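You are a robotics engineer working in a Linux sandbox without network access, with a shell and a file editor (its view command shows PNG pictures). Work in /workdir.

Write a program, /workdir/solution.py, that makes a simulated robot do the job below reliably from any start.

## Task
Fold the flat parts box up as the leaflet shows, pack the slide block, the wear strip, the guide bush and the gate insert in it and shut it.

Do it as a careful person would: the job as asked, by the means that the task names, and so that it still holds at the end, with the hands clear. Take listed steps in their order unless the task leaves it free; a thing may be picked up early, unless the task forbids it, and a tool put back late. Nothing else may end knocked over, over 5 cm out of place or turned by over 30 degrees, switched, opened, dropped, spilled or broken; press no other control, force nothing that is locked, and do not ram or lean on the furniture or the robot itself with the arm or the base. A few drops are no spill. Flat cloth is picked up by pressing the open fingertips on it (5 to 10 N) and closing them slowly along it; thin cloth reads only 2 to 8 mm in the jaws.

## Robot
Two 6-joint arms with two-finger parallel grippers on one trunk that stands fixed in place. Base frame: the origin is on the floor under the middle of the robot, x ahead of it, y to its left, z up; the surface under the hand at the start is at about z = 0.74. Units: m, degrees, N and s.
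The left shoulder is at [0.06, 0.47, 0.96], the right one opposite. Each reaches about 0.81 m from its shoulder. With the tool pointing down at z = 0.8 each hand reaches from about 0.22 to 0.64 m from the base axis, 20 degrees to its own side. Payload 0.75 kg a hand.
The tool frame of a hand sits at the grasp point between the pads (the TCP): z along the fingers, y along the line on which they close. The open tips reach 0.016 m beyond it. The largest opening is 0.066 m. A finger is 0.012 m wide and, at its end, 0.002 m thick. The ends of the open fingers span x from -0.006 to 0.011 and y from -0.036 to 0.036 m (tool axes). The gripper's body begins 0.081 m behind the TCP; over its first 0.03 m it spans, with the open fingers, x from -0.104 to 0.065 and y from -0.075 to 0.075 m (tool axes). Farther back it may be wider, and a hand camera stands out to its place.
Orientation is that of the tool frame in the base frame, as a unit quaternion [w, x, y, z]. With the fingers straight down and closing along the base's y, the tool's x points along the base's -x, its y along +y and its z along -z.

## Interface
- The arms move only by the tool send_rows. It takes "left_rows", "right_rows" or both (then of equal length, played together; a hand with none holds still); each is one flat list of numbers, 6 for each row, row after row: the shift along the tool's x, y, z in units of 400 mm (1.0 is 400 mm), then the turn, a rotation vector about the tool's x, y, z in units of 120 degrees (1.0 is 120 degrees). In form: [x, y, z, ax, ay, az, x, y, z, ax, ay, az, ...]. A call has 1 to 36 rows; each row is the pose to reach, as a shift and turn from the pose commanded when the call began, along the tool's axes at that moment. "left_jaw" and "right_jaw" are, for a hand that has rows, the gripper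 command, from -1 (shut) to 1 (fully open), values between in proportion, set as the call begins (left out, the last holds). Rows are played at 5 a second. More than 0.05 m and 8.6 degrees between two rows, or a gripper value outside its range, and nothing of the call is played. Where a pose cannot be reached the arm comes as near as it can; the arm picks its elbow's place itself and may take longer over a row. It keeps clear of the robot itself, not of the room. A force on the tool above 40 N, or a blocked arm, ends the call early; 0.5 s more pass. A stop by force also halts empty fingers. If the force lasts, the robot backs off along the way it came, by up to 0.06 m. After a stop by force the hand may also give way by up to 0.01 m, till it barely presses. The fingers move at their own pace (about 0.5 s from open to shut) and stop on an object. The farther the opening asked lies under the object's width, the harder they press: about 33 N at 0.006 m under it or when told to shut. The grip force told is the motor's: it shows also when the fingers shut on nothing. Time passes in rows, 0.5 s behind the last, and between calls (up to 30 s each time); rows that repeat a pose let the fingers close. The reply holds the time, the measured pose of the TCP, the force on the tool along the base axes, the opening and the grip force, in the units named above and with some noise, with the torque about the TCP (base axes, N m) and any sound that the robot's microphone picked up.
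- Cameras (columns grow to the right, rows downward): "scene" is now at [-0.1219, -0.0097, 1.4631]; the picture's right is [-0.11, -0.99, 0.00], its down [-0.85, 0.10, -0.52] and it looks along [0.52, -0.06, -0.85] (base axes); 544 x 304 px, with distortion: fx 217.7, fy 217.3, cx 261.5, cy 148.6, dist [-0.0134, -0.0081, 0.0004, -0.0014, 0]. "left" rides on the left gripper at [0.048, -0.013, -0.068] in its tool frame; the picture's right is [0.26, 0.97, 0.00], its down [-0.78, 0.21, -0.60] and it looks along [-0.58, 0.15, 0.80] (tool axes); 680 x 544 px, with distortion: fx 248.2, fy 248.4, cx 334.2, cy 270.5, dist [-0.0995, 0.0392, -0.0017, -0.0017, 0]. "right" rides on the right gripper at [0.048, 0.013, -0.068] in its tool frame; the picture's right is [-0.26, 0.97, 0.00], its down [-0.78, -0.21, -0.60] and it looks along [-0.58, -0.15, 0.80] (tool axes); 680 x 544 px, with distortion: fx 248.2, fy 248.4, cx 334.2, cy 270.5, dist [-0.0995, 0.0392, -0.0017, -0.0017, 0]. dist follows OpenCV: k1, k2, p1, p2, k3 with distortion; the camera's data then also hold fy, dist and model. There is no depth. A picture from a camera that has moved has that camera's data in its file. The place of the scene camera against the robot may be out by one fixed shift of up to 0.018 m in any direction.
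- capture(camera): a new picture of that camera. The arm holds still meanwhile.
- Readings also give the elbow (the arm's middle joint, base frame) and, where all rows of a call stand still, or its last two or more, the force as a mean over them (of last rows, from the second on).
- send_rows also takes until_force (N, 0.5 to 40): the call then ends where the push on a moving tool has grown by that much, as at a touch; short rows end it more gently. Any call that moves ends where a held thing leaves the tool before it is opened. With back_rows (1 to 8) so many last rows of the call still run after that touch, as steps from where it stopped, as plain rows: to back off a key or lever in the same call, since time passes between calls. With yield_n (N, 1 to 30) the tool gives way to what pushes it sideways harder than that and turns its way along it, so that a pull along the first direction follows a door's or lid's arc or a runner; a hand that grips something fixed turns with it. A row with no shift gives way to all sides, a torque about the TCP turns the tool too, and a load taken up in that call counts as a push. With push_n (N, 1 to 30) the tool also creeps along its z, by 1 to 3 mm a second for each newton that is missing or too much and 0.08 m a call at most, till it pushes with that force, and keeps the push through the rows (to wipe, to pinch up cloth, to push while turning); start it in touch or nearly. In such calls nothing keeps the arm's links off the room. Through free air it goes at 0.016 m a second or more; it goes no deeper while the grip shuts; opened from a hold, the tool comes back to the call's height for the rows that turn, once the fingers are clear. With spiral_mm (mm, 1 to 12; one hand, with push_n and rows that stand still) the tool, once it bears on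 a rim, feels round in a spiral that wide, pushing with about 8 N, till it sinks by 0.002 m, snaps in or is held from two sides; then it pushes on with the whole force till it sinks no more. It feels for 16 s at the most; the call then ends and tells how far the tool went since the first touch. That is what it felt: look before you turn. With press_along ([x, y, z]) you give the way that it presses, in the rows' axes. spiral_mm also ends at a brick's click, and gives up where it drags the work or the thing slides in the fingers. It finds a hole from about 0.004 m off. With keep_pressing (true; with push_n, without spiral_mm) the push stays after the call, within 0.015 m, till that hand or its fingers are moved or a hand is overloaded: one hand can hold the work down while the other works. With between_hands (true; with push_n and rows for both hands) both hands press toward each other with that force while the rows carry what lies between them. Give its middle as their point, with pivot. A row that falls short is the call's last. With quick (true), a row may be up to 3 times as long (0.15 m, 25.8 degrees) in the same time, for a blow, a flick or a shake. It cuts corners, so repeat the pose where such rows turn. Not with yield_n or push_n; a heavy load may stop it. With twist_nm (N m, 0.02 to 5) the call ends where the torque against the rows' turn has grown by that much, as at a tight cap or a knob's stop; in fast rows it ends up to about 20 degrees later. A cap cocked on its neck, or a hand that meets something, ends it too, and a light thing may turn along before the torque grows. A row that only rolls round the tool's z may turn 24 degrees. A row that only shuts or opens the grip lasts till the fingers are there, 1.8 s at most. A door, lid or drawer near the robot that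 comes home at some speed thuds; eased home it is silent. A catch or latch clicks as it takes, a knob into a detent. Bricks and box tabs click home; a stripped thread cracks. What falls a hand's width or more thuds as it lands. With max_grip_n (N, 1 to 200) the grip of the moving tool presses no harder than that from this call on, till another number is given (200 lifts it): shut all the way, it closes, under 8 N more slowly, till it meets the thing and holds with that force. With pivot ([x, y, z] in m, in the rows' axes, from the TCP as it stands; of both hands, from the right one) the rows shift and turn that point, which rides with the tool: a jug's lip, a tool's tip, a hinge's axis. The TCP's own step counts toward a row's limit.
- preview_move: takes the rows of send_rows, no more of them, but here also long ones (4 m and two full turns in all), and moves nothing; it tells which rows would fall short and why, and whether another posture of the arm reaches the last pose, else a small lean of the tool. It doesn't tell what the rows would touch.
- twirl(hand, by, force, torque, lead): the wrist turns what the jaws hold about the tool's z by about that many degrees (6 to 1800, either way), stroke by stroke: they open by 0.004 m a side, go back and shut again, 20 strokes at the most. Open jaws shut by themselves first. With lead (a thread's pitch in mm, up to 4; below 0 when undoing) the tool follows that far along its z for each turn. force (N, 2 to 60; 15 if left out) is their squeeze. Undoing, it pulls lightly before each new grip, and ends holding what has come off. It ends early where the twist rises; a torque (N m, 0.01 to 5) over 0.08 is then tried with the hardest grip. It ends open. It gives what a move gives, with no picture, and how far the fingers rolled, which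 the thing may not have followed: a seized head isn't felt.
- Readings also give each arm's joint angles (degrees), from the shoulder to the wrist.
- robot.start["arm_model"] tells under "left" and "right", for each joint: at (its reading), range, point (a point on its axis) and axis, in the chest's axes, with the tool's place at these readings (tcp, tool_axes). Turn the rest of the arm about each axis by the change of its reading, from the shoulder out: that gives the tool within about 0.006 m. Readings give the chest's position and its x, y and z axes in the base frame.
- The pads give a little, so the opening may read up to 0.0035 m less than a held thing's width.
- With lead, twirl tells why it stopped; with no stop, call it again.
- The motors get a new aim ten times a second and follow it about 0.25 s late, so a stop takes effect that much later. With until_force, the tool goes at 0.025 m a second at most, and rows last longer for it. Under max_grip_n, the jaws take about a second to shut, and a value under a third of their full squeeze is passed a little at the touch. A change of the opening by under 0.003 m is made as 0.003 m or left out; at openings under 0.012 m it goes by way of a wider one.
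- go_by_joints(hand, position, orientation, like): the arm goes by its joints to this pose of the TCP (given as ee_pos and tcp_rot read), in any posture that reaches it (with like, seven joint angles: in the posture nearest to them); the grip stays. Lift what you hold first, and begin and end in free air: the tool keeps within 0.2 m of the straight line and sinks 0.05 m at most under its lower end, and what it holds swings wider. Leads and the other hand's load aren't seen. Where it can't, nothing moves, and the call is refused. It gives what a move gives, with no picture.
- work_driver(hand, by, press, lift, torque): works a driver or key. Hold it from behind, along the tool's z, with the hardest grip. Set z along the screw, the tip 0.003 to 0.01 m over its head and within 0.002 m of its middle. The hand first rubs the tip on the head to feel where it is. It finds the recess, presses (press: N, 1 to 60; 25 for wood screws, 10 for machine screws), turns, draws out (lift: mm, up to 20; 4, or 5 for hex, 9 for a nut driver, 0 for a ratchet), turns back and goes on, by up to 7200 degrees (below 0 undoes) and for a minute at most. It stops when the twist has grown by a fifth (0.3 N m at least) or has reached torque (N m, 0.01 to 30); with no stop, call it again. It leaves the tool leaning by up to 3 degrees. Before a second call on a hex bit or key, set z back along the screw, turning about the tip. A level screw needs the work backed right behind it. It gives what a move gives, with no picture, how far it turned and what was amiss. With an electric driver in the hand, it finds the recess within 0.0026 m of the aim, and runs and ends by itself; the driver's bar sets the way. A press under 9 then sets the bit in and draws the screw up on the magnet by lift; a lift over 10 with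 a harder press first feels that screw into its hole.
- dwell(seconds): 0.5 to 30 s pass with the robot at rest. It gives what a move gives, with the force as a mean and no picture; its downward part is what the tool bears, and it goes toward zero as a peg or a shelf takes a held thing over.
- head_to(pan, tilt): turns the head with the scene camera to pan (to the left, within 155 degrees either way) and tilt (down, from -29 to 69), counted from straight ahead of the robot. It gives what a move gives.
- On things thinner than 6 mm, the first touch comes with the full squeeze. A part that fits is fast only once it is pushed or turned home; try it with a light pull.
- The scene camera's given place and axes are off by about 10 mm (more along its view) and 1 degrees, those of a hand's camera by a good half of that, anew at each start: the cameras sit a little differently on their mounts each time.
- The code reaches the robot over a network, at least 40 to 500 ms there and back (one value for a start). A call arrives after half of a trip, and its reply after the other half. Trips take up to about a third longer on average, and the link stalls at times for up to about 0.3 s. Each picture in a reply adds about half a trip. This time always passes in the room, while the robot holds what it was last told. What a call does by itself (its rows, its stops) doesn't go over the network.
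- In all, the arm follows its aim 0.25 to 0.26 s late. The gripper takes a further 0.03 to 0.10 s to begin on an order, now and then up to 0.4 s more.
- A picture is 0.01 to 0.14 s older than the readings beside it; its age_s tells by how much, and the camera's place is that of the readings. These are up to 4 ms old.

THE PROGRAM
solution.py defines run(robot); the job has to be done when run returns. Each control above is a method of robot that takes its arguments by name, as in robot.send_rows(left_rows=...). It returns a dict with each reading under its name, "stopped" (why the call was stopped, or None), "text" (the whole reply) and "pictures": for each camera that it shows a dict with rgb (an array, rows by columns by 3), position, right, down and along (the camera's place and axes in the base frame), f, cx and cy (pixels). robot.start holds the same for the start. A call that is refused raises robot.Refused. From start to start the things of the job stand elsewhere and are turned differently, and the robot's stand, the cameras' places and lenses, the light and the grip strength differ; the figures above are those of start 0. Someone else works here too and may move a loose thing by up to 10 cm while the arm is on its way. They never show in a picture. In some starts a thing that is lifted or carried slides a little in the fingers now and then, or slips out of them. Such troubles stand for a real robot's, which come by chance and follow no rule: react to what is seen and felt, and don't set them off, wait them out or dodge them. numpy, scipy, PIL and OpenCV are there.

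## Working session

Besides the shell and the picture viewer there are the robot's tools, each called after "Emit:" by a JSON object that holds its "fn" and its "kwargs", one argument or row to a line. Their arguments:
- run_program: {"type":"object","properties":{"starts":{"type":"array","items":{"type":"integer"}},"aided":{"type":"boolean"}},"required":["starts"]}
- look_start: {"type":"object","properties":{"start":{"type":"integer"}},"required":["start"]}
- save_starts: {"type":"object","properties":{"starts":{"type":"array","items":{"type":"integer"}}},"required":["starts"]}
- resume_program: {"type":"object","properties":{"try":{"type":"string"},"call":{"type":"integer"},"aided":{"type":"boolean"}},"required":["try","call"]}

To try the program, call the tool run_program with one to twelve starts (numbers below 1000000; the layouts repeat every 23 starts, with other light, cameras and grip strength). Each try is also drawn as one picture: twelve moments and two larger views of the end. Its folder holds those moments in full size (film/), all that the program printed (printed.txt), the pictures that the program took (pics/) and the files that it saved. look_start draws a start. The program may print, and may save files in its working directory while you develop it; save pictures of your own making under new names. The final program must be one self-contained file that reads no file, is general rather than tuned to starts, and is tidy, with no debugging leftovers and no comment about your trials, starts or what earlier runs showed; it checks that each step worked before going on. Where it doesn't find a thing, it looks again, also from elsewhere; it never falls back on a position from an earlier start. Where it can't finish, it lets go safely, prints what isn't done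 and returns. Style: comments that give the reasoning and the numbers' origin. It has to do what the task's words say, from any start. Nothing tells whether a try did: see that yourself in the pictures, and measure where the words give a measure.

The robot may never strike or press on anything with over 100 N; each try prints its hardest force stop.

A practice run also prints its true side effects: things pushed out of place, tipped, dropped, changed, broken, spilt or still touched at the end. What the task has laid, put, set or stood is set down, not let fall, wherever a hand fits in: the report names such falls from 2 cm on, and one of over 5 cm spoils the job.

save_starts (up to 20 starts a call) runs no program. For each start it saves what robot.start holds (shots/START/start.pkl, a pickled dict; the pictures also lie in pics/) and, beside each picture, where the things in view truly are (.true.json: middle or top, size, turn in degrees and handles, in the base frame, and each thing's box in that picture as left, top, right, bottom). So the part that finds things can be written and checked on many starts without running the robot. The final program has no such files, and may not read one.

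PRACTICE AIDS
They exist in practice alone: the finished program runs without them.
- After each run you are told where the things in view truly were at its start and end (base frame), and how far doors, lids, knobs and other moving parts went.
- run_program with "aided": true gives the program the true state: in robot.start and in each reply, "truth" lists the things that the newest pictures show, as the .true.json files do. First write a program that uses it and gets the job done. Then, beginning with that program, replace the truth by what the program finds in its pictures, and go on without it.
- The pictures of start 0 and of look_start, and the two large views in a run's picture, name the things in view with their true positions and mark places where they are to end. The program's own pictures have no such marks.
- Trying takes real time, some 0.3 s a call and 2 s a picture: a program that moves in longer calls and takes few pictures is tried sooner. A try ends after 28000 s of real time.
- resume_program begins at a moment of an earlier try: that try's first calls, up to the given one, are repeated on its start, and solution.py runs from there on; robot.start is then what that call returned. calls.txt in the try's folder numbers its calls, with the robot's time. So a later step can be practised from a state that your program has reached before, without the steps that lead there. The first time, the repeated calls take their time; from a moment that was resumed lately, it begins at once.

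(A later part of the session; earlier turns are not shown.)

```bash
cd /workdir; ls src dev; wc -l src/*.py; cat dev/build.sh; cat /tmp/exp.py
```

```text
dev:
armfit.py
base0.py
build.sh
dbg.py
fit0.py
kin.py
load.py
mont.py
ortho.py
util0.py

src:
a_head.py
b_box.py
c_view.py
d_arm.py
e_see.py
f_survey.py
   82 src/a_head.py
  122 src/b_box.py
  106 src/c_view.py
  214 src/d_arm.py
  165 src/e_see.py
   73 src/f_survey.py
  762 total
#!/bin/bash
# build.sh exp.py [checkpoint.ck] : sources + debug helpers + experiment
cd /workdir; for f in src/[a-y]_*.py dev/dbg.py "$1"; do cat $f; echo; echo; done > solution.py
if [ -n "$2" ]; then echo "CK='$(base64 -w0 $2)'" >> solution.py; python3 -c "import pickle;print('resume call',pickle.load(open('$2','rb'))['n'])"; fi
python3 -m py_compile solution.py && rm -rf __pycache__
def run(robot):
    H=Hands(Count(robot))
    for a in H.arms: H.go(a,PARK[a.name])
    box=find_blank(View(H.robot.capture(camera='scene')['pictures']['scene']))
    box=calibrate(H,H.right,box,.03); H.go(H.right,PARK['right']); calibrate(H,H.left,box,.001); H.go(H.left,PARK['left']); log(tstr(robot.start)); save(H,'cal',box=box)
    for a,p,R in ((H.right,carry(box.frame,[.03,0,0]),DOWN),(H.right,carry(box.frame,[.03,0,0]),leaning(.5,-Y,X)@turn(Z*np.pi)),(H.left,[.33,-.13,TABLE],leaning(.8,[-.4,.9,0],[.9,.4,0]))):
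        if a is H.left: H.go(H.right,PARK['right'])
        p=np.array(p)
        if a.ease(placed(p,R))<0: R=R@turn(Z*np.pi)
        H.go(a,placed(p+Z*.06,R)); log('go',H.lag(a)/MM); H.move(a,placed(p+Z*.012,R),jaw=0); log('move',H.lag(a)/MM); H.settle(a); log('settle',H.lag(a)/MM)
        z=[]
        for h in (6,3,0,-3,-6,-9):
            H.move(a,placed(p+Z*h*MM,R)); z.append((min(carry(a.tool,TIP+X*s*5*MM)[2] for s in(1,-1))-TABLE)/MM)
        log(a.name,np.array(z),a.force)
        H.move(a,placed(p+Z*.08,R))
```

```bash
cd /workdir; cat src/a_head.py src/b_box.py src/c_view.py
```

```text
import numpy as np
import cv2
from scipy.ndimage import map_coordinates
from scipy.spatial.transform import Rotation

MM = 0.001
DEG = np.pi / 180
X, Y, Z = np.eye(3)
TABLE = 0.74


class GiveUp(Exception):
    """A step cannot be finished; the text says which."""


# ---------------------------------------------------------------- rigid motions
def unit(v):
    v = np.asarray(v, float)
    return v / np.linalg.norm(v)


def turn(rotvec):
    """Rotation matrix of a rotation vector (Rodrigues)."""
    x, y, z = rotvec
    a = (x * x + y * y + z * z) ** 0.5
    if a < 1e-12:
        return np.eye(3)
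    K = np.array([[0, -z, y], [z, 0, -x], [-y, x, 0]]) / a
    return np.eye(3) + np.sin(a) * K + (1 - np.cos(a)) * K @ K


def rotvec_of(R):
    return Rotation.from_matrix(R).as_rotvec()


def pose(R=None, p=(0, 0, 0)):
    T = np.eye(4)
    T[:3, :3] = np.eye(3) if R is None else R
    T[:3, 3] = p
    return T


def inverse(T):
    return pose(T[:3, :3].T, -T[:3, :3].T @ T[:3, 3])


def carry(T, points):
    return np.asarray(points, float) @ T[:3, :3].T + T[:3, 3]


def nudge(v):
    """Pose of a small shift v[:3] and turn v[3:]."""
    return pose(turn(v[3:]), v[:3])


def about(point, rotvec):
    """Turn about an axis through a point."""
    R = turn(rotvec)
    return pose(R, point - R @ point)


def axes(z, y):
    """Tool axes with the fingers along z, closing as nearly along y as that allows."""
    z = unit(z)
    y = unit(y - z * np.dot(y, z))
    return np.column_stack([np.cross(y, z), y, z])


def wrap(angle):
    return (angle + np.pi) % (2 * np.pi) - np.pi


def least_squares(residuals, x, steps=4, h=1e-5):
    """Gauss-Newton; returns the solution and its covariance."""
    x = np.array(x, float)
    for _ in range(steps):
        r = residuals(x)
        J = np.column_stack([(residuals(x + h * e) - r) / h for e in np.eye(len(x))])
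        covariance = np.linalg.inv(J.T @ J)
        x -= covariance @ J.T @ r
    return x, covariance


# ---------------------------------------------------------------- the box
# Box axes: origin on the table under the floor's middle, X to the box's right, Y toward the
# lid. The die-cut outline (mm) was measured on rectified pictures of the flat blank.
CARD = 2.8 * MM


def both_sides(points):
    """Whole outline from its right half."""
    return points + [(-x, y) for x, y in points[::-1]]


# name: parent, direction away from the crease, the crease's distance along it, convex pieces
PANELS = {
    "floor": (None, None, 0, [both_sides([(91.4, -71.4), (91.4, 71.4)])]),
    "front": ("floor", -Y, 71.4, [both_sides([(91.8, -120.4), (91.8, -71.4)])]),
    "top": ("front", -Y, 120.4, [both_sides([(87.7, -127.4), (87.7, -120.4)])]),
    "inner": ("top", -Y, 127.4, [both_sides([(84.6, -172.5), (87.7, -127.4)])] + [
        [(s * 34, -175.4), (s * 66, -175.4), (s * 68, -172.5), (s * 32, -172.5)] for s in (1, -1)]),
    "back": ("floor", Y, 71.4, [both_sides([(91.4, 71.4), (91.4, 120.4)])]),
    "lid": ("back", Y, 120.4, [both_sides([(87, 120.4), (87, 253.2)])]),
    "flap": ("lid", Y, 253.2, [both_sides([(81, 253.2), (71, 294)])]),
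}
SIDES = {"right": 1, "left": -1}
for _name, _s in SIDES.items():
    for _panel, _parent, _out, _crease, _outline in (
        ("side", "floor", _s * X, 91.4, [(91.4, -68.1), (140.7, -68.1), (140.7, 68.1), (91.4, 68.1)]),
        ("front ear", _name + " side", -Y, 68,
         [(94.5, -127.2), (128.6, -127.2), (138.8, -107), (138.8, -68), (94.5, -68)]),
        ("back ear", _name + " side", Y, 68,
         [(94.5, 68), (138.8, 68), (138.8, 104.4), (128.8, 124), (94.5, 124)]),
        ("wing", "lid", _s * X, 87,
         [(87, 126), (96, 128.4), (106.4, 136.6), (117.3, 151.3), (127.8, 171), (127.8, 230.3), (87, 246.7)]),
    ):
        PANELS[f"{_name} {_panel}"] = (_parent, _out, _crease, [[(_s * x, y) for x, y in _outline]])
CREASES = list(PANELS)[1:]
SLOTS = [[(s * 31.8, -66.8), (s * 68.3, -66.8), (s * 68.3, -62.3), (s * 31.8, -62.3)] for s in (1, -1)]


def crease_line(name):
    """A point on a crease and its axis in the flat blank; a positive turn folds inward."""
    _, out, distance, _ = PANELS[name]
    return out * distance * MM + Z * CARD / 2, np.cross(out, Z)


class Box:
    """Where the box stands and how far each crease is folded (radians)."""

    def __init__(self, x, y, yaw, folds=None):
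        self.x, self.y, self.yaw = x, y, yaw
        self.folds = dict.fromkeys(CREASES, 0.0)
        self.folds.update(folds or {})

    def changed(self, folds=None, shift=(0, 0, 0)):
        return Box(self.x + shift[0], self.y + shift[1], self.yaw + shift[2], {**self.folds, **(folds or {})})

    @property
    def frame(self):
        return pose(turn(Z * self.yaw), (self.x, self.y, TABLE))

    def panel_poses(self):
        """For each panel, the motion that takes flat-blank coordinates to the base frame."""
        poses = {"floor": self.frame}
        for name in CREASES:
            point, axis = crease_line(name)
            poses[name] = poses[PANELS[name][0]] @ about(point, axis * self.folds[name])
        return poses


def anticlockwise(outline):
    P = np.array(outline, float) * MM
    Q = np.roll(P, -1, 0)
    return P if np.sum(P[:, 0] * Q[:, 1] - P[:, 1] * Q[:, 0]) > 0 else P[::-1]


def prism(outline):
    """Planes n.p <= d of a convex piece of card; the first is its white face, the second its brown one."""
    P = anticlockwise(outline)
    E = np.roll(P, -1, 0) - P
    N = np.column_stack([E[:, 1], -E[:, 0], 0 * E[:, 0]]) / np.linalg.norm(E, axis=1)[:, None]
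    return np.vstack([Z, -Z, N]), np.r_[CARD, 0, np.sum(N[:, :2] * P, 1)]


def rim_points(outlines, spacing=4 * MM):
    """Points on both rims of the cut edges, with the edge's direction."""
    points, directions = [], []
    for outline in outlines:
        P = anticlockwise(outline)
        for a, b in zip(P, np.roll(P, -1, 0)):
            n = max(1, int(np.linalg.norm(b - a) / spacing))
            for z in (CARD, 0):
                points += [np.r_[a + (b - a) * (k + 0.5) / n, z] for k in range(n)]
                directions += [np.r_[unit(b - a), 0]] * n
    return np.array(points), np.array(directions)


PRISMS = [(name, *prism(piece)) for name in PANELS for piece in PANELS[name][3]]
RIMS = {name: rim_points(PANELS[name][3] + (SLOTS if name == "floor" else [])) for name in PANELS}
NOTHING, WHITE, BROWN, CUT = range(4)


def cast_rays(poses, origin, rays):
    """What each ray from the origin meets first on the box, and how far away."""
    kind = np.full(len(rays), NOTHING)
    depth = np.full(len(rays), np.inf)
    for name, normals, offsets in PRISMS:
        T = poses[name]
        o, d = T[:3, :3].T @ (origin - T[:3, 3]), rays @ T[:3, :3]
        rate = d @ normals.T
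        rate[np.abs(rate) < 1e-9] = 1e-9
        t = (offsets - normals @ o) / rate
        entries = np.where(rate < 0, t, -np.inf)
        entry, leave = entries.max(1), np.where(rate > 0, t, np.inf).min(1)
        hit = (entry < leave) & (entry > 0) & (entry < depth)
        face = np.minimum(entries.argmax(1), 2) + 1
        if name == "floor":
            at = (o + d * np.where(hit, entry, 0)[:, None]) / MM
            (x0, y0), _, (x1, y1), _ = SLOTS[0]
            face[(np.abs(at[:, 0]) > x0) & (np.abs(at[:, 0]) < x1) & (at[:, 1] > y0) & (at[:, 1] < y1)] = CUT
        kind[hit], depth[hit] = face[hit], entry[hit]
    return kind, depth


# ---------------------------------------------------------------- pictures
class View:
    """One picture with its lens and its camera's pose (x right, y down, z along)."""

    def __init__(self, picture):
        self.rgb = np.asarray(picture["rgb"])
        self.focal = np.array([picture["f"], picture.get("fy", picture["f"])])
        self.centre = np.array([picture["cx"], picture["cy"]])
        self.dist = np.array(picture.get("dist", np.zeros(5)), float)
        R = np.column_stack([picture["right"], picture["down"], picture["along"]])
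        self.camera = pose(Rotation.from_matrix(R).as_matrix(), picture["position"])
        smooth = cv2.GaussianBlur(self.rgb.astype(np.float32), (0, 0), 0.7)
        # The card's white face is twice as bright in blue as the wood, its own brown back or its
        # cut edge, whatever the colour cast; so the blue channel carries its outline.
        self.blue = smooth[..., 2]
        # The robot is black: wide dark patches hide the scene and their borders are no card edges.
        brightness = smooth.max(2)
        dark = (brightness < 0.36 * np.percentile(brightness, 92)).astype(np.uint8)
        dark = cv2.morphologyEx(dark, cv2.MORPH_OPEN, np.ones((9, 9), np.uint8))
        self.hidden = cv2.dilate(dark, np.ones((7, 7), np.uint8)) > 0

    def distort(self, xy):
        k1, k2, p1, p2, k3 = self.dist
        x, y = xy[..., 0], xy[..., 1]
        r2 = x * x + y * y
        gain = 1 + r2 * (k1 + r2 * (k2 + r2 * k3))
        return np.stack([x * gain + 2 * p1 * x * y + p2 * (r2 + 2 * x * x),
                         y * gain + 2 * p2 * x * y + p1 * (r2 + 2 * y * y)], -1)

    def project(self, points, camera=None):
        """Pixels of base-frame points; points behind the camera land far outside the picture."""
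        camera = self.camera if camera is None else camera
        c = (np.asarray(points, float) - camera[:3, 3]) @ camera[:3, :3]
        xy = np.clip(c[..., :2] / np.maximum(c[..., 2:], 1e-4), -4, 4)
        return np.where(c[..., 2:] > 1e-4, self.distort(xy) * self.focal + self.centre, -1e4)

    def rays(self, pixels, camera=None):
        camera = self.camera if camera is None else camera
        aim = (np.asarray(pixels, float) - self.centre) / self.focal
        xy = aim.copy()
        for _ in range(25):
            xy += 0.6 * (aim - self.distort(xy))
        d = np.concatenate([xy, np.ones_like(xy[..., :1])], -1)
        return d / np.linalg.norm(d, axis=-1, keepdims=True) @ camera[:3, :3].T

    def shows(self, pixels, border=3):
        """Which pixels lie in the picture and are not covered by the robot."""
        h, w = self.hidden.shape
        u, v = pixels[..., 0], pixels[..., 1]
        inside = (u >= border) & (v >= border) & (u < w - 1 - border) & (v < h - 1 - border)
        return inside & ~self.hidden[np.clip(v + 0.5, 0, h - 1).astype(int), np.clip(u + 0.5, 0, w - 1).astype(int)]

    def sample(self, image, pixels):
        return map_coordinates(image, [pixels[..., 1], pixels[..., 0]], order=1, mode="nearest")


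class Outline:
    """The borders of the white face that a view should show for a supposed box."""

    def __init__(self, view, box):
        self.view = view
        poses = box.panel_poses()
        self.panel = np.concatenate([[k] * len(RIMS[name][0]) for k, name in enumerate(PANELS)])
        self.local = np.vstack([RIMS[name][0] for name in PANELS])
        points = np.vstack([carry(poses[name], RIMS[name][0]) for name in PANELS])
        along = np.vstack([RIMS[name][1] @ poses[name][:3, :3].T for name in PANELS])
        self.pixels = view.project(points)
        tangent = view.project(points + along * 0.2 * MM) - self.pixels
        self.normals = tangent[:, ::-1] * [1, -1] / (np.linalg.norm(tangent, axis=1)[:, None] + 1e-9)
        self.range = np.linalg.norm(points - view.camera[:3, 3], axis=1)
        self.keep(view.shows(self.pixels))
        beside = np.vstack([self.pixels - 0.4 * self.normals, self.pixels + 0.4 * self.normals])
        kind, depth = cast_rays(poses, view.camera[:3, 3], view.rays(beside))
        kind, depth = kind.reshape(2, -1), depth.reshape(2, -1)
        self.normals[kind[1] == WHITE] *= -1
        self.keep(((kind[0] == WHITE) != (kind[1] == WHITE)) & (depth.min(0) > self.range - 3 * MM))

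    def keep(self, chosen):
        for field in ("panel", "local", "pixels", "normals", "range"):
            setattr(self, field, getattr(self, field)[chosen])

    def predicted(self, poses, camera):
        T = np.array([poses[name] for name in PANELS])[self.panel]
        return self.view.project(np.einsum("nij,nj->ni", T[:, :3, :3], self.local) + T[:, :3, 3], camera)

    def snap(self, reach):
        """Move each point along its normal to the best bright-to-dark step within reach pixels."""
        steps = np.arange(-reach - 1.5, reach + 1.6, 0.5)
        lines = self.pixels[:, None] + steps[:, None] * self.normals[:, None]
        aside = (self.normals[:, ::-1] * [1, -1])[:, None]
        level = sum(self.view.sample(self.view.blue, lines + k * aside) for k in (-1, 0, 1)) / 3
        drop = level[:, :-4] - level[:, 4:]
        contrast = drop / (level[:, :-4] + 10)
        merit = drop * np.exp(-0.5 * (steps[2:-2] / (reach + 1)) ** 2) * self.view.shows(lines[:, 2:-2], 1)
        peak = (drop[:, 1:-1] >= drop[:, :-2]) & (drop[:, 1:-1] >= drop[:, 2:])
        best = np.where(peak, merit[:, 1:-1], -1).argmax(1) + 1
        rows = np.arange(len(best))
        a, b, c = (drop[rows, best + k] for k in (-1, 0, 1))
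        self.offset = steps[best + 2] + 0.25 * np.clip((a - c) / np.minimum(a - 2 * b + c, -1e-6), -1, 1)
        self.found = (contrast[rows, best] > 0.09) & (merit[rows, best] > 0) & peak[rows, best - 1]
        self.targets = self.pixels + self.offset[:, None] * self.normals

    def misfit(self, poses, camera):
        return np.sum((self.predicted(poses, camera) - self.targets) * self.normals, 1) * self.found
```

```bash
cd /workdir; cat src/d_arm.py; cat dev/dbg.py dev/load.py
```

```text
# ---------------------------------------------------------------- the arms
# Link sizes and joint ranges follow from robot.start["arm_model"].
UPPER_ARM, ELBOW_SET, FOREARM, HAND = 0.3059, 11.31 * DEG, 0.300, 0.1997
RANGES = np.radians([[-175, 175], [-104, 70], [2, 178], [-175, 175], [-105, 126], [-175, 175]])
# Friction leaves each joint this far short of its aim, and gravity pulls it this far beyond it
# for each metre that the hand stands out from it (aim against reading, over free moves).
DEAD_BAND = np.radians([0.1, 0.75, 0.35, 0.17, 0.25, 0.17])
SAG = np.radians([0, 2.5, 1.7, 1.0, 1.0, 0])
OPEN = 66 * MM
# Middle of a fingertip's end in tool axes, the jaws shut; the end is 10 mm wide.
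TIP = np.array([3.2, 0, 16]) * MM


def finger(side, opening=OPEN):
    """End of the inner face of the finger on the tool's +y (1) or -y (-1) side."""
    return TIP + Y * side * opening / 2


def placed(point, R, at=TIP):
    """Tool pose with axes R that brings the tool point `at` to a point."""
    return pose(R, point - R @ at)


def between(A, B, share):
    return pose(A[:3, :3] @ turn(share * rotvec_of(A[:3, :3].T @ B[:3, :3])), A[:3, 3] + share * (B[:3, 3] - A[:3, 3]))


def apart(A, B):
    return np.linalg.norm(A[:3, 3] - B[:3, 3]), np.linalg.norm(rotvec_of(A[:3, :3].T @ B[:3, :3]))


def line(A, B, step=10 * MM):
    """Poses from just after A to B, a step (or 0.6 degrees for each of its mm) apart."""
    shift, angle = apart(A, B)
    n = int(max(shift / step, angle / min(7 * DEG, step * 10)) + 0.999) or 1
    return [between(A, B, k / n) for k in range(1, n + 1)]


class Arm:
    """One arm: its kinematics, what calibration found, and what it was last told."""

    def __init__(self, name):
        self.name = name
        self.side = 1 if name == "left" else -1
        self.shoulder = np.array([0.06, 0.47 * self.side, 0.96])
        g = self.side
        view = np.column_stack([[0.256 * g, 0.9667, 0], [-0.7757, 0.2055 * g, -0.5968], [-0.577, 0.1526 * g, 0.8024]])
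        self.mount = pose(Rotation.from_matrix(view).as_matrix(), [0.0475, -0.0127 * g, -0.0673])
        self.zero_errors = np.zeros(6)   # true joint angles less their readings
        self.mount_error = np.zeros(6)
        self.lead = np.zeros(6)          # how far the aim is set ahead, against friction
        self.trim = np.zeros(6)
        self.told = self.aim = self.aim_joints = self.joints = self.read_pose = self.force = self.width = None

    def forward(self, q):
        g = -self.side
        R = turn(Z * g * q[0])
        elbow = self.shoulder + R @ turn(Y * (q[1] + ELBOW_SET)) @ Z * UPPER_ARM
        R = R @ turn(Y * (q[1] + q[2]))
        wrist = elbow + R[:, 2] * FOREARM
        R = R @ turn(Z * g * q[3]) @ turn(Y * q[4]) @ turn(Z * g * q[5])
        return pose(R, wrist + R[:, 2] * HAND)

    def jacobian(self, q, at):
        """Shift of a tool point (rows 0 to 2) and turn of the tool (3 to 5) for each joint."""
        T = self.forward(q)
        moved = [self.forward(q + 1e-4 * e) for e in np.eye(6)]
        return np.column_stack([np.r_[carry(M, at) - carry(T, at), rotvec_of(M[:3, :3] @ T[:3, :3].T)] for M in moved]) / 1e-4

    def solve(self, T):
        """True joint angles for a tool pose, elbow up and wrist bent down; None if out of reach."""
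        g = -self.side
        w = T[:3, 3] - T[:3, 2] * HAND - self.shoulder
        d = np.linalg.norm(w)
        if not 0.1 < d < UPPER_ARM + FOREARM - 0.2 * MM:
            return None
        heading, pitch = np.arctan2(w[1], w[0]), np.arctan2(np.hypot(w[0], w[1]), w[2])
        q2 = pitch - np.arccos((UPPER_ARM ** 2 + d * d - FOREARM ** 2) / (2 * UPPER_ARM * d)) - ELBOW_SET
        q3 = pitch + np.arccos((FOREARM ** 2 + d * d - UPPER_ARM ** 2) / (2 * FOREARM * d)) - q2
        M = (turn(Z * heading) @ turn(Y * (q2 + q3))).T @ T[:3, :3]
        return np.array([g * heading, q2, q3, g * np.arctan2(M[1, 2], M[0, 2]), np.arccos(np.clip(M[2, 2], -1, 1)),
                         g * np.arctan2(M[2, 1], -M[2, 0])])

    def ease(self, T):
        """How far (radians) a pose keeps from the joints' stops and from the stretched elbow and wrist."""
        q = self.solve(T)
        if q is None:
            return -1.0
        q = q - self.zero_errors
        return min((q - RANGES[:, 0]).min(), (RANGES[:, 1] - q).min(), q[2] - 22 * DEG, q[4] - 8 * DEG)

    def read(self, reply):
        w, x, y, z = reply[self.name + "_tcp_rot"]
        self.read_pose = pose(Rotation.from_quat([x, y, z, w]).as_matrix(), reply[self.name + "_ee_pos"])
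        self.joints = np.radians(np.delete(reply[self.name + "_joint angles"], 2))
        self.force = np.array(reply.get(self.name + "_mean force", reply[self.name + "_force"]))
        self.width = reply[self.name + "_width"]

    def corrected(self, joints, read_pose, zero_errors):
        return self.forward(joints + zero_errors) @ inverse(self.forward(joints)) @ read_pose

    @property
    def tool(self):
        """Where the tool truly is."""
        return self.corrected(self.joints, self.read_pose, self.zero_errors)

    @property
    def camera(self):
        return self.tool @ self.mount @ nudge(self.mount_error)

    def order_for(self, T):
        """The pose to ask for so that the tool, coming from its last aim, truly gets to T."""
        q = self.solve(T)
        if q is None:
            raise GiveUp(f"the {self.name} hand cannot reach {np.round(T[:3, 3], 3)}")
        if self.aim_joints is not None:
            self.lead = np.clip(self.lead + 4 * (q - self.aim_joints), -DEAD_BAND, DEAD_BAND)
        self.aim, self.aim_joints = T, q
        levers = -self.jacobian(q, -0.09 * Z)[2]
        return self.forward(q - self.zero_errors - SAG * levers + self.lead + self.trim)

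    def correct(self, at):
        """Shift the joints' aims by what the readings still lack; a degree counts as a millimetre."""
        tool = self.tool
        weights = np.r_[[1 / MM] * 3, [1 / DEG] * 3]
        J = self.jacobian(self.aim_joints, at) * weights[:, None]
        miss = np.r_[carry(self.aim, at) - carry(tool, at), rotvec_of(self.aim[:3, :3] @ tool[:3, :3].T)] * weights
        lack = np.linalg.solve(J.T @ J + np.eye(6) / DEG ** 2, J.T @ miss)
        off = np.abs(lack) * np.linalg.norm(J, axis=0) > 0.4
        pulling = self.lead * np.sign(lack) > 0.5 * DEAD_BAND
        self.trim = np.clip(self.trim + lack * (off & pulling), -1.5 * DEG, 1.5 * DEG)
        self.lead = np.where(off & ~pulling, DEAD_BAND * np.sign(lack), self.lead)


class Hands:
    """Sends the moves of both arms and keeps their readings."""

    def __init__(self, robot):
        self.robot = robot
        self.left, self.right = self.arms = Arm("left"), Arm("right")
        self.take(robot.start)
        for arm in self.arms:
            self.restart(arm)

    def take(self, reply):
        self.reply = reply
        for arm in self.arms:
            arm.read(reply)

    def restart(self, arm):
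        """After a stop the robot counts rows from where the hand stands."""
        arm.told, arm.aim, arm.aim_joints = arm.read_pose, arm.tool, arm.joints + arm.zero_errors
        arm.lead, arm.trim = np.zeros(6), np.zeros(6)

    def go(self, arm, T):
        """Travel through free air, by the joints."""
        arm.trim = np.zeros(6)
        order = arm.order_for(T)
        x, y, z, w = Rotation.from_matrix(order[:3, :3]).as_quat()
        self.take(self.robot.go_by_joints(hand=arm.name, position=order[:3, 3].tolist(), orientation=[w, x, y, z],
                                          like=np.insert(np.degrees(arm.aim_joints), 2, 0).tolist()))
        arm.told = order
        if self.reply["stopped"]:
            self.restart(arm)
            raise GiveUp(f"the {arm.name} arm was stopped on its way: {self.reply['stopped']}")

    def play(self, paths, jaws=None, **options):
        """Play tool poses (one list for each arm that moves) at five a second; False if stopped."""
        n = max(len(path) for path in paths.values())
        for first in range(0, n, 36):
            call = dict(options)
            for arm, path in paths.items():
                rows = []
                for k in range(first, min(first + 36, n)):
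                    order = arm.order_for(path[min(k, len(path) - 1)])
                    step = inverse(arm.told) @ order
                    rows += [*(step[:3, 3] / 0.4), *(rotvec_of(step[:3, :3]) / (120 * DEG))]
                arm.told = order
                call[arm.name + "_rows"] = [float(r) for r in rows]
                if jaws and arm in jaws:
                    call[arm.name + "_jaw"] = float(np.clip(2 * jaws[arm] / OPEN - 1, -1, 1))
            self.take(self.robot.send_rows(**call))
            if self.reply["stopped"] or "out of reach" in self.reply["text"]:
                for arm in paths:
                    self.restart(arm)
                return False
        return True

    def move(self, arm, *poses, step=10 * MM, jaw=None, **options):
        """Straight lines through the poses."""
        path = [arm.aim]
        for T in poses:
            path += line(path[-1], T, step)
        return self.play({arm: path[1:]}, None if jaw is None else {arm: jaw}, **options)

    def set_jaws(self, arm, opening, **options):
        self.play({arm: [arm.aim]}, {arm: opening}, **options)

    def lag(self, arm, at=TIP):
        """From where a tool point is to where it was sent."""
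        return carry(arm.aim, at) - carry(arm.tool, at)

    def settle(self, arm, at=TIP, within=1.2 * MM):
        """In free air: work off what friction has left of the last move."""
        for _ in range(4):
            if np.linalg.norm(self.lag(arm, at)) < within:
                break
            arm.correct(at)
            self.play({arm: [arm.aim]})

    def look(self, arm):
        view = View(self.robot.capture(camera=arm.name)["pictures"][arm.name])
        view.camera = arm.camera
        return view
import pickle, time, json
np.set_printoptions(precision=1,suppress=True,linewidth=200)
LOG=open('log.txt','w')
def log(*a): print(*a,file=LOG); LOG.flush()
SHORT={'right side':'RS','left side':'LS','back wall':'BW','front wall':'FW','wall top':'WT','inner wall':'IW','right back ear':'RBE','left back ear':'LBE','right front ear':'RFE','left front ear':'LFE','lid':'LID','lid flap':'FLAP','right lid wing':'RW','left lid wing':'LW'}
TRUE={'right side':'right side','left side':'left side','back wall':'back','front wall':'front','wall top':'top','inner wall':'inner','right back ear':'right back ear','left back ear':'left back ear','right front ear':'right front ear','left front ear':'left front ear','lid':'lid','lid flap':'flap','right lid wing':'right wing','left lid wing':'left wing'}
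def tstr(r):
    o=[]
    for t in r.get('truth') or []:
        n=t['name'].replace('flat parts box','').strip()
        if n=='': o.insert(0,'[%.0f %.0f %.0f y%d t%s]'%(*(np.array(t['centre'])*1000),t['yaw'],t['tilt']))
        elif 'now' in t and abs(t['now'])>1.5: o.append('%s=%d'%(SHORT[n],round(t['now'])))
    return ' '.join(o)
def true_box(r,old=None):
    T={t['name'].replace('flat parts box','').strip():t for t in r.get('truth') or []}
    if '' not in T: return old
    t=T['']; yaw=t['yaw']*DEG
    f=dict(old.folds) if old else {}
    f.update({TRUE[n]:t['now']*DEG for n,t in T.items() if n in TRUE})
    return Box(T['']['centre'][0],T['']['centre'][1],yaw,f)
class Count:
    def __init__(s,r,n=0): s.r=r; s.n=n; s.start=r.start; s.Refused=r.Refused; s.truth=r.start
    def __getattr__(s,k):
        f=getattr(s.r,k)
        def g(**kw):
            r=f(**kw); s.n+=1
            if r.get('truth'): s.truth=r
            return r
        return g
def save(H,name,**kw):
    pickle.dump(dict(n=H.robot.n,arms=[vars(a) for a in H.arms],kw={k:(('box',vars(v)) if isinstance(v,Box) else v) for k,v in kw.items()}),open(name+'.ck','wb')); log('CHECKPOINT',name,H.robot.n,'t=%.0f'%H.reply['time'])
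def restore(robot):
    import base64
    d=pickle.loads(base64.b64decode(CK)); H=Hands.__new__(Hands); H.robot=Count(robot,d['n']); H.left,H.right=H.arms=Arm('left'),Arm('right'); H.reply=robot.start
    for a,v in zip(H.arms,d['arms']): vars(a).update(v)
    return H,{k:(Box(**v[1]) if isinstance(v,tuple) and v[0]=='box' else v) for k,v in d['kw'].items()}
import glob,pickle,sys,json,time
for f in sorted(glob.glob('/workdir/src/[a-y]_*.py')): exec(open(f).read())
np.set_printoptions(precision=1,suppress=True,linewidth=200)
from PIL import Image
def pic(f):
    c=json.load(open(f+'.json')); c['rgb']=np.array(Image.open(f+'.png').convert('RGB')); return c
def things(s):
    T={}
    for c in ['scene','right','left']:
        for t in json.load(open(f'/workdir/shots/{s}/pics/000_{c}.true.json'))['things']: T.setdefault(t['name'],t)
    return T
def draw(v,o,sc=1):
    im=cv2.resize(v.rgb,None,fx=sc,fy=sc,interpolation=cv2.INTER_CUBIC).copy()
    for u,f,d in zip(o.pixels,o.found,o.offset): cv2.circle(im,tuple(int(round(k)) for k in (u+.5)*sc-.5),1,(0,200,0) if f and abs(d)<1 else (255,0,0),-1)
    return im
```

```bash
cd /workdir; cat src/e_see.py src/f_survey.py
```

```text
# ---------------------------------------------------------------- finding and following the box
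GRID = 4 * MM
MAP_X, MAP_Y = np.arange(0.0, 0.95, GRID), np.arange(-0.8, 0.5, GRID)


def top_view(view, image, height=TABLE):
    """An image of a view laid onto a level plane (rows along x, columns along y), and where it is valid."""
    gx, gy = np.meshgrid(MAP_X, MAP_Y, indexing="ij")
    pixels = view.project(np.stack([gx, gy, 0 * gx + height], -1))
    u = pixels.astype(np.float32)
    return cv2.remap(image, u[..., 0], u[..., 1], cv2.INTER_LINEAR), view.shows(pixels)


def paleness(view):
    """Top view of how much less yellow than the table's wood each place is: 0 wood, 1 card."""
    rgb, valid = top_view(view, view.rgb.astype(np.float32))
    tint = np.log((rgb[..., 2] + 5) / (rgb[..., 0] + 5))
    middle = valid & (np.abs(MAP_X - 0.48) < 0.2)[:, None] & (np.abs(MAP_Y + 0.2) < 0.35)
    wood, card = np.percentile(tint[middle], [20, 85])
    return (tint - wood) / (card - wood), rgb, valid


def stamp(outlines, yaw, size):
    """Outlines (mm) turned by yaw, filled on a square of map cells with the origin in its middle."""
    image = np.zeros((size, size), np.uint8)
    for outline in outlines:
        cells = np.array(outline) * MM @ turn(Z * yaw)[:2, :2].T / GRID + size // 2
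        cv2.fillPoly(image, [np.round(cells[:, ::-1] * 16).astype(np.int32)], 1, shift=4)
    return image


def best_stamp(evidence, outlines, yaws, size):
    """Place (x, y, yaw) where outlines hold most positive evidence and a 20 mm band round them least."""
    best = (-np.inf,)
    for yaw in yaws:
        inside = stamp(outlines, yaw, size)
        template = 2.0 * inside - cv2.dilate(inside, np.ones((11, 11), np.uint8))
        template[cv2.erode(inside, np.ones((11, 11), np.uint8)) > 0] = 0.3
        fit = cv2.filter2D(evidence.astype(np.float32), -1, template.astype(np.float32), borderType=cv2.BORDER_CONSTANT)
        i, j = np.unravel_index(fit.argmax(), fit.shape)
        best = max(best, (fit[i, j] / np.abs(template).sum(), MAP_X[i], MAP_Y[j], yaw))
    return best


def find_blank(view):
    """The flat blank in a scene picture, or None."""
    pale, rgb, valid = paleness(view)
    bright = rgb[..., 2] > 0.62 * np.percentile(rgb[..., 2][valid], 97)
    evidence = np.where(bright, np.clip(4 * (pale - 0.5), -1, 1), -1) * valid
    outlines = [piece for name in PANELS for piece in PANELS[name][3]]
    match, x, y, yaw = best_stamp(evidence, outlines, np.radians(np.arange(-180, 180, 3)), 171)
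    return Box(x, y, yaw) if match > 0.4 else None


def align_camera(view, box, slack):
    """Correct a view's camera so that the box's borders fit; returns how many do, and the covariance.

    A coarse search over shifts of up to `slack` on the table comes first, as the blank has many
    parallel edges that a local fit could confuse."""
    outline = Outline(view, box)
    if len(outline.local) < 40:
        return 0, None
    level = cv2.GaussianBlur(np.log(view.blue + 10), (0, 0), 2)

    def contrast(shift):
        u = view.project(carry(box.changed(shift=shift).frame, outline.local))
        step = view.sample(level, u - 4 * outline.normals) - view.sample(level, u + 4 * outline.normals)
        return np.sum(np.clip(step, -0.5, 0.5) * view.shows(u))

    shifts = np.arange(-slack, slack + MM, 5 * MM)
    turns = np.arange(-slack, slack + MM, 15 * MM) * 3.5
    shift = max(((dx, dy, da) for dx in shifts for dy in shifts for da in turns), key=contrast)
    view.camera = box.frame @ inverse(box.changed(shift=shift).frame) @ view.camera
    poses = box.panel_poses()
    for reach in (16, 10, 6, 4, 3, 2):
        outline = Outline(view, box)
        outline.snap(reach)
        x = np.zeros(6)
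        for _ in range(3):
            weights = 1 / np.hypot(1, outline.misfit(poses, view.camera @ nudge(x)) * 3 / reach)
            x, covariance = least_squares(
                lambda x: np.r_[outline.misfit(poses, view.camera @ nudge(x)) * weights, x[:3] / 0.01, x[3:] / 0.05], x, 1)
        view.camera = view.camera @ nudge(x)
    return np.mean(outline.found & (np.abs(outline.offset) < 1)), covariance


def finger_edges():
    """Points on the three straight borders that each open fingertip shows its hand's camera."""
    edges = []
    for s in (1, -1):
        near, far = finger(s) + 4.9 * MM * X, finger(s) - 5 * MM * X
        inner, outer = np.array([-0.34, 0.09 * s, -1]) * MM, np.array([0.23, 0.37 * s, -1]) * MM
        back = near + 1.6 * MM * s * Y
        edges += [(near - 2 * MM * X, far + 2 * MM * X), (far + 3 * inner, far + 38 * inner), (back + 2 * outer, back + 20 * outer)]
    return np.array([np.linspace(a, b, 12) for a, b in edges]) + 0.3 * MM * Z


class FingerPicture:
    """The black fingers against the brightest background that any of a hand's pictures had."""

    def __init__(self, arm, views):
        self.arm, self.view, self.points = arm, views[0], finger_edges()
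        self.image = cv2.GaussianBlur(np.max([v.rgb.mean(2) for v in views], 0), (0, 0), 0.7)
        shifts = np.stack(np.meshgrid(*[np.arange(-n, n + 1, 2) * MM for n in (12, 12, 30)]), -1).reshape(-1, 3)
        self.mount_error = np.r_[max(shifts, key=self.contrast), 0, 0, 0]
        for reach in (6, 3):
            pixels, self.normals = self.borders(self.mount_error)
            steps = np.arange(-reach, reach + 0.1, 0.25)
            level = self.view.sample(self.image, pixels[:, :, None] + steps[:, None] * self.normals[:, :, None])
            self.targets = pixels + steps[2:-2][np.abs(level[..., 4:] - level[..., :-4]).argmax(-1)][..., None] * self.normals
            self.trust = 1
            for _ in range(2):
                self.mount_error, _ = least_squares(lambda x: np.r_[self.misfit(x), x / MOUNT_SPREAD], self.mount_error, 2)
                self.trust = 1 / np.hypot(1, self.misfit(self.mount_error) / self.trust)

    def borders(self, mount_error):
        pixels = self.view.project(self.points, self.arm.mount @ nudge(mount_error))
        along = pixels[:, -1:] - pixels[:, :1]
        return pixels, along[..., ::-1] * [1, -1] / np.linalg.norm(along, axis=-1, keepdims=True)

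    def contrast(self, shift):
        pixels, normals = self.borders(np.r_[shift, 0, 0, 0])
        return np.abs(self.view.sample(self.image, pixels + 4 * normals) - self.view.sample(self.image, pixels - 4 * normals)).sum()

    def misfit(self, mount_error):
        return np.sum((self.borders(mount_error)[0] - self.targets) * self.normals, -1).ravel() * self.trust


# How far the joints' zeros and a camera's seat may be out: the robot's description gives 2 to 6
# degrees at the hand, and about 6 mm (more along the view) and 0.6 degrees at the mount.
ZERO_SPREAD = np.radians([1.2, 1.2, 1.2, 3, 3, 3])
MOUNT_SPREAD = np.r_[4 * MM, 4 * MM, 10 * MM, [0.7 * DEG] * 3]


class Sighting:
    """A hand camera's pose as the flat blank showed it, beside the readings of that moment."""

    def __init__(self, arm, view, box, covariance):
        self.arm, self.joints, self.read_pose = arm, arm.joints, arm.read_pose
        self.camera_in_box = inverse(box.frame) @ view.camera
        spread = 4 * covariance + np.diag([0.4 * MM] * 3 + [0.12 * DEG] * 3) ** 2
        self.weights = np.linalg.inv(np.linalg.cholesky(spread))

    def misfit(self, box, errors):
        tool = self.arm.corrected(self.joints, self.read_pose, errors[:6])
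        miss = inverse(box.frame @ self.camera_in_box) @ tool @ self.arm.mount @ nudge(errors[6:])
        return self.weights @ np.r_[miss[:3, 3], rotvec_of(miss[:3, :3])]


def adjust(arms, box, sightings, fingers):
    """Fit the joints' zeros, the cameras' seats and the blank's place to all sightings at once."""
    spread = np.r_[0.05, 0.05, 0.2, np.tile(np.r_[ZERO_SPREAD, MOUNT_SPREAD], len(arms))]

    def misfits(x):
        errors, moved = dict(zip(arms, x[3:].reshape(-1, 12))), box.changed(shift=x[:3])
        return [s.misfit(moved, errors[s.arm]) for s in sightings] + [f.misfit(errors[f.arm][6:]) for f in fingers]

    x = np.concatenate([np.zeros(3)] + [np.r_[arm.zero_errors, arm.mount_error] for arm in arms])
    trust = np.ones(len(sightings) + len(fingers))
    for _ in range(3):
        x, _ = least_squares(lambda x: np.concatenate([x / spread] + [m * w for m, w in zip(misfits(x), trust)]), x, 1)
        trust = [1 / np.hypot(1, np.sqrt(np.mean(m ** 2)) / 2) for m in misfits(x)]
    for arm, errors in zip(arms, x[3:].reshape(-1, 12)):
        arm.zero_errors, arm.mount_error = errors[:6], errors[6:]
    return box.changed(shift=x[:3])
# ---------------------------------------------------------------- looking round and calibrating
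DOWN = axes(-Z, Y)
PARK = {"left": placed([0.30, 0.33, 1.03], DOWN), "right": placed([0.31, -0.42, 1.03], DOWN)}
# The robot's own deck overhangs the table out to x = 0.16; the leaflet stands from x = 0.64 on.
DECK_EDGE, LEAFLET = 0.16, 0.64


def leaning(tilt, toward, y):
    """Tool axes with the hand leaning from upright toward a level direction."""
    return axes(-Z * np.cos(tilt) - unit(toward) * np.sin(tilt), y)


def heading(angle):
    return np.array([np.cos(angle), np.sin(angle), 0])


def body_corners(T):
    """Corners of the gripper's body and of the wrist behind it (from the robot's description)."""
    return carry(T, [(x, y, z) for x in (-0.104, 0.065) for y in (-0.075, 0.075) for z in (-0.081, -0.111)]
                 + [(x, y, -HAND) for x in (-0.04, 0.04) for y in (-0.04, 0.04)])


def viewpoints(arm, target, count):
    """Tool poses whose camera sees the target, chosen to differ as much as they can in every joint."""
    choice = []
    for tilt, distance in ((0, 0.3), (25, 0.24), (45, 0.24), (55, 0.3)):
        for azimuth in np.radians(np.arange(0, 360, 30 if tilt else 360)):
            for roll in np.radians(np.arange(0, 360, 30)):
                R = leaning(tilt * DEG, heading(azimuth), heading(roll))
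                # The fingers hide the lower half of the picture; the upper half's middle lies 20 degrees off the tool's z.
                T = placed(target - R @ turn(-Y * 20 * DEG) @ Z * distance, R, arm.mount[:3, 3])
                corners = np.vstack([body_corners(T), carry(T, TIP)])
                if (arm.ease(T) > 10 * DEG and corners[:, 2].min() > TABLE + 0.085
                        and DECK_EDGE + 0.03 < corners[:, 0].min() and corners[:, 0].max() < LEAFLET):
                    q = arm.solve(T)
                    if abs(q[3]) < 65 * DEG and abs(q[5]) < 140 * DEG:
                        choice.append((q * [3, 3, 2, 1, 1.5, 0.5], T))
    if len(choice) < count:
        raise GiveUp(f"the {arm.name} hand finds no place to look at the box from")
    chosen = [max(choice, key=lambda c: c[1][2, 3] - c[1][2, 2])]
    while len(chosen) < count:
        chosen.append(max(choice, key=lambda c: min(np.linalg.norm(c[0] - d[0]) for d in chosen)))
    route = [chosen.pop(0)]
    while chosen:
        route.append(chosen.pop(int(np.argmin([np.abs(c[0] - route[-1][0]).max() for c in chosen]))))
    return [T for _, T in route]


def calibrate(hands, box):
    """Use the flat blank as a target to find where hands and cameras truly are; returns the blank's place."""
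    sightings, fingers = [], []
    for arm in (hands.right, hands.left):
        target = carry(box.frame, [0, 0.02, 0])
        home = (arm.shoulder - target) * [1, 1, 0]
        target += unit(home) * max(np.linalg.norm(home) - 0.64, 0)
        views, used = [], 0
        for T in viewpoints(arm, target, 9):
            hands.go(arm, T)
            hands.set_jaws(arm, OPEN)
            views.append(hands.look(arm))
            fit, covariance = align_camera(views[-1], box, (75, 45, 30, 15)[min(used, 3)] * MM)
            log(arm.name, 'fit %.2f' % fit, (views[-1].camera[:3, 3] - arm.camera[:3, 3]) / MM, arm.joints / DEG)  #DBG
            if fit > 0.75:
                used += 1
                sightings.append(Sighting(arm, views[-1], box, covariance))
                box = adjust(hands.arms, box, sightings, fingers)
        if used < 5:
            raise GiveUp(f"the {arm.name} hand's camera does not make out the flat box")
        fingers.append(FingerPicture(arm, views))
        box = adjust(hands.arms, box, sightings, fingers)
        log(arm.name, 'zero', arm.zero_errors / DEG, 'mount', arm.mount_error[:3] / MM, arm.mount_error[3:] / DEG, 'finger px %.2f' % np.abs(fingers[-1].misfit(arm.mount_error)).mean(), 'box %.1f %.1f %.2f' % (box.x / MM, box.y / MM, box.yaw / DEG))  #DBG
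        hands.go(arm, PARK[arm.name])
    return box
```

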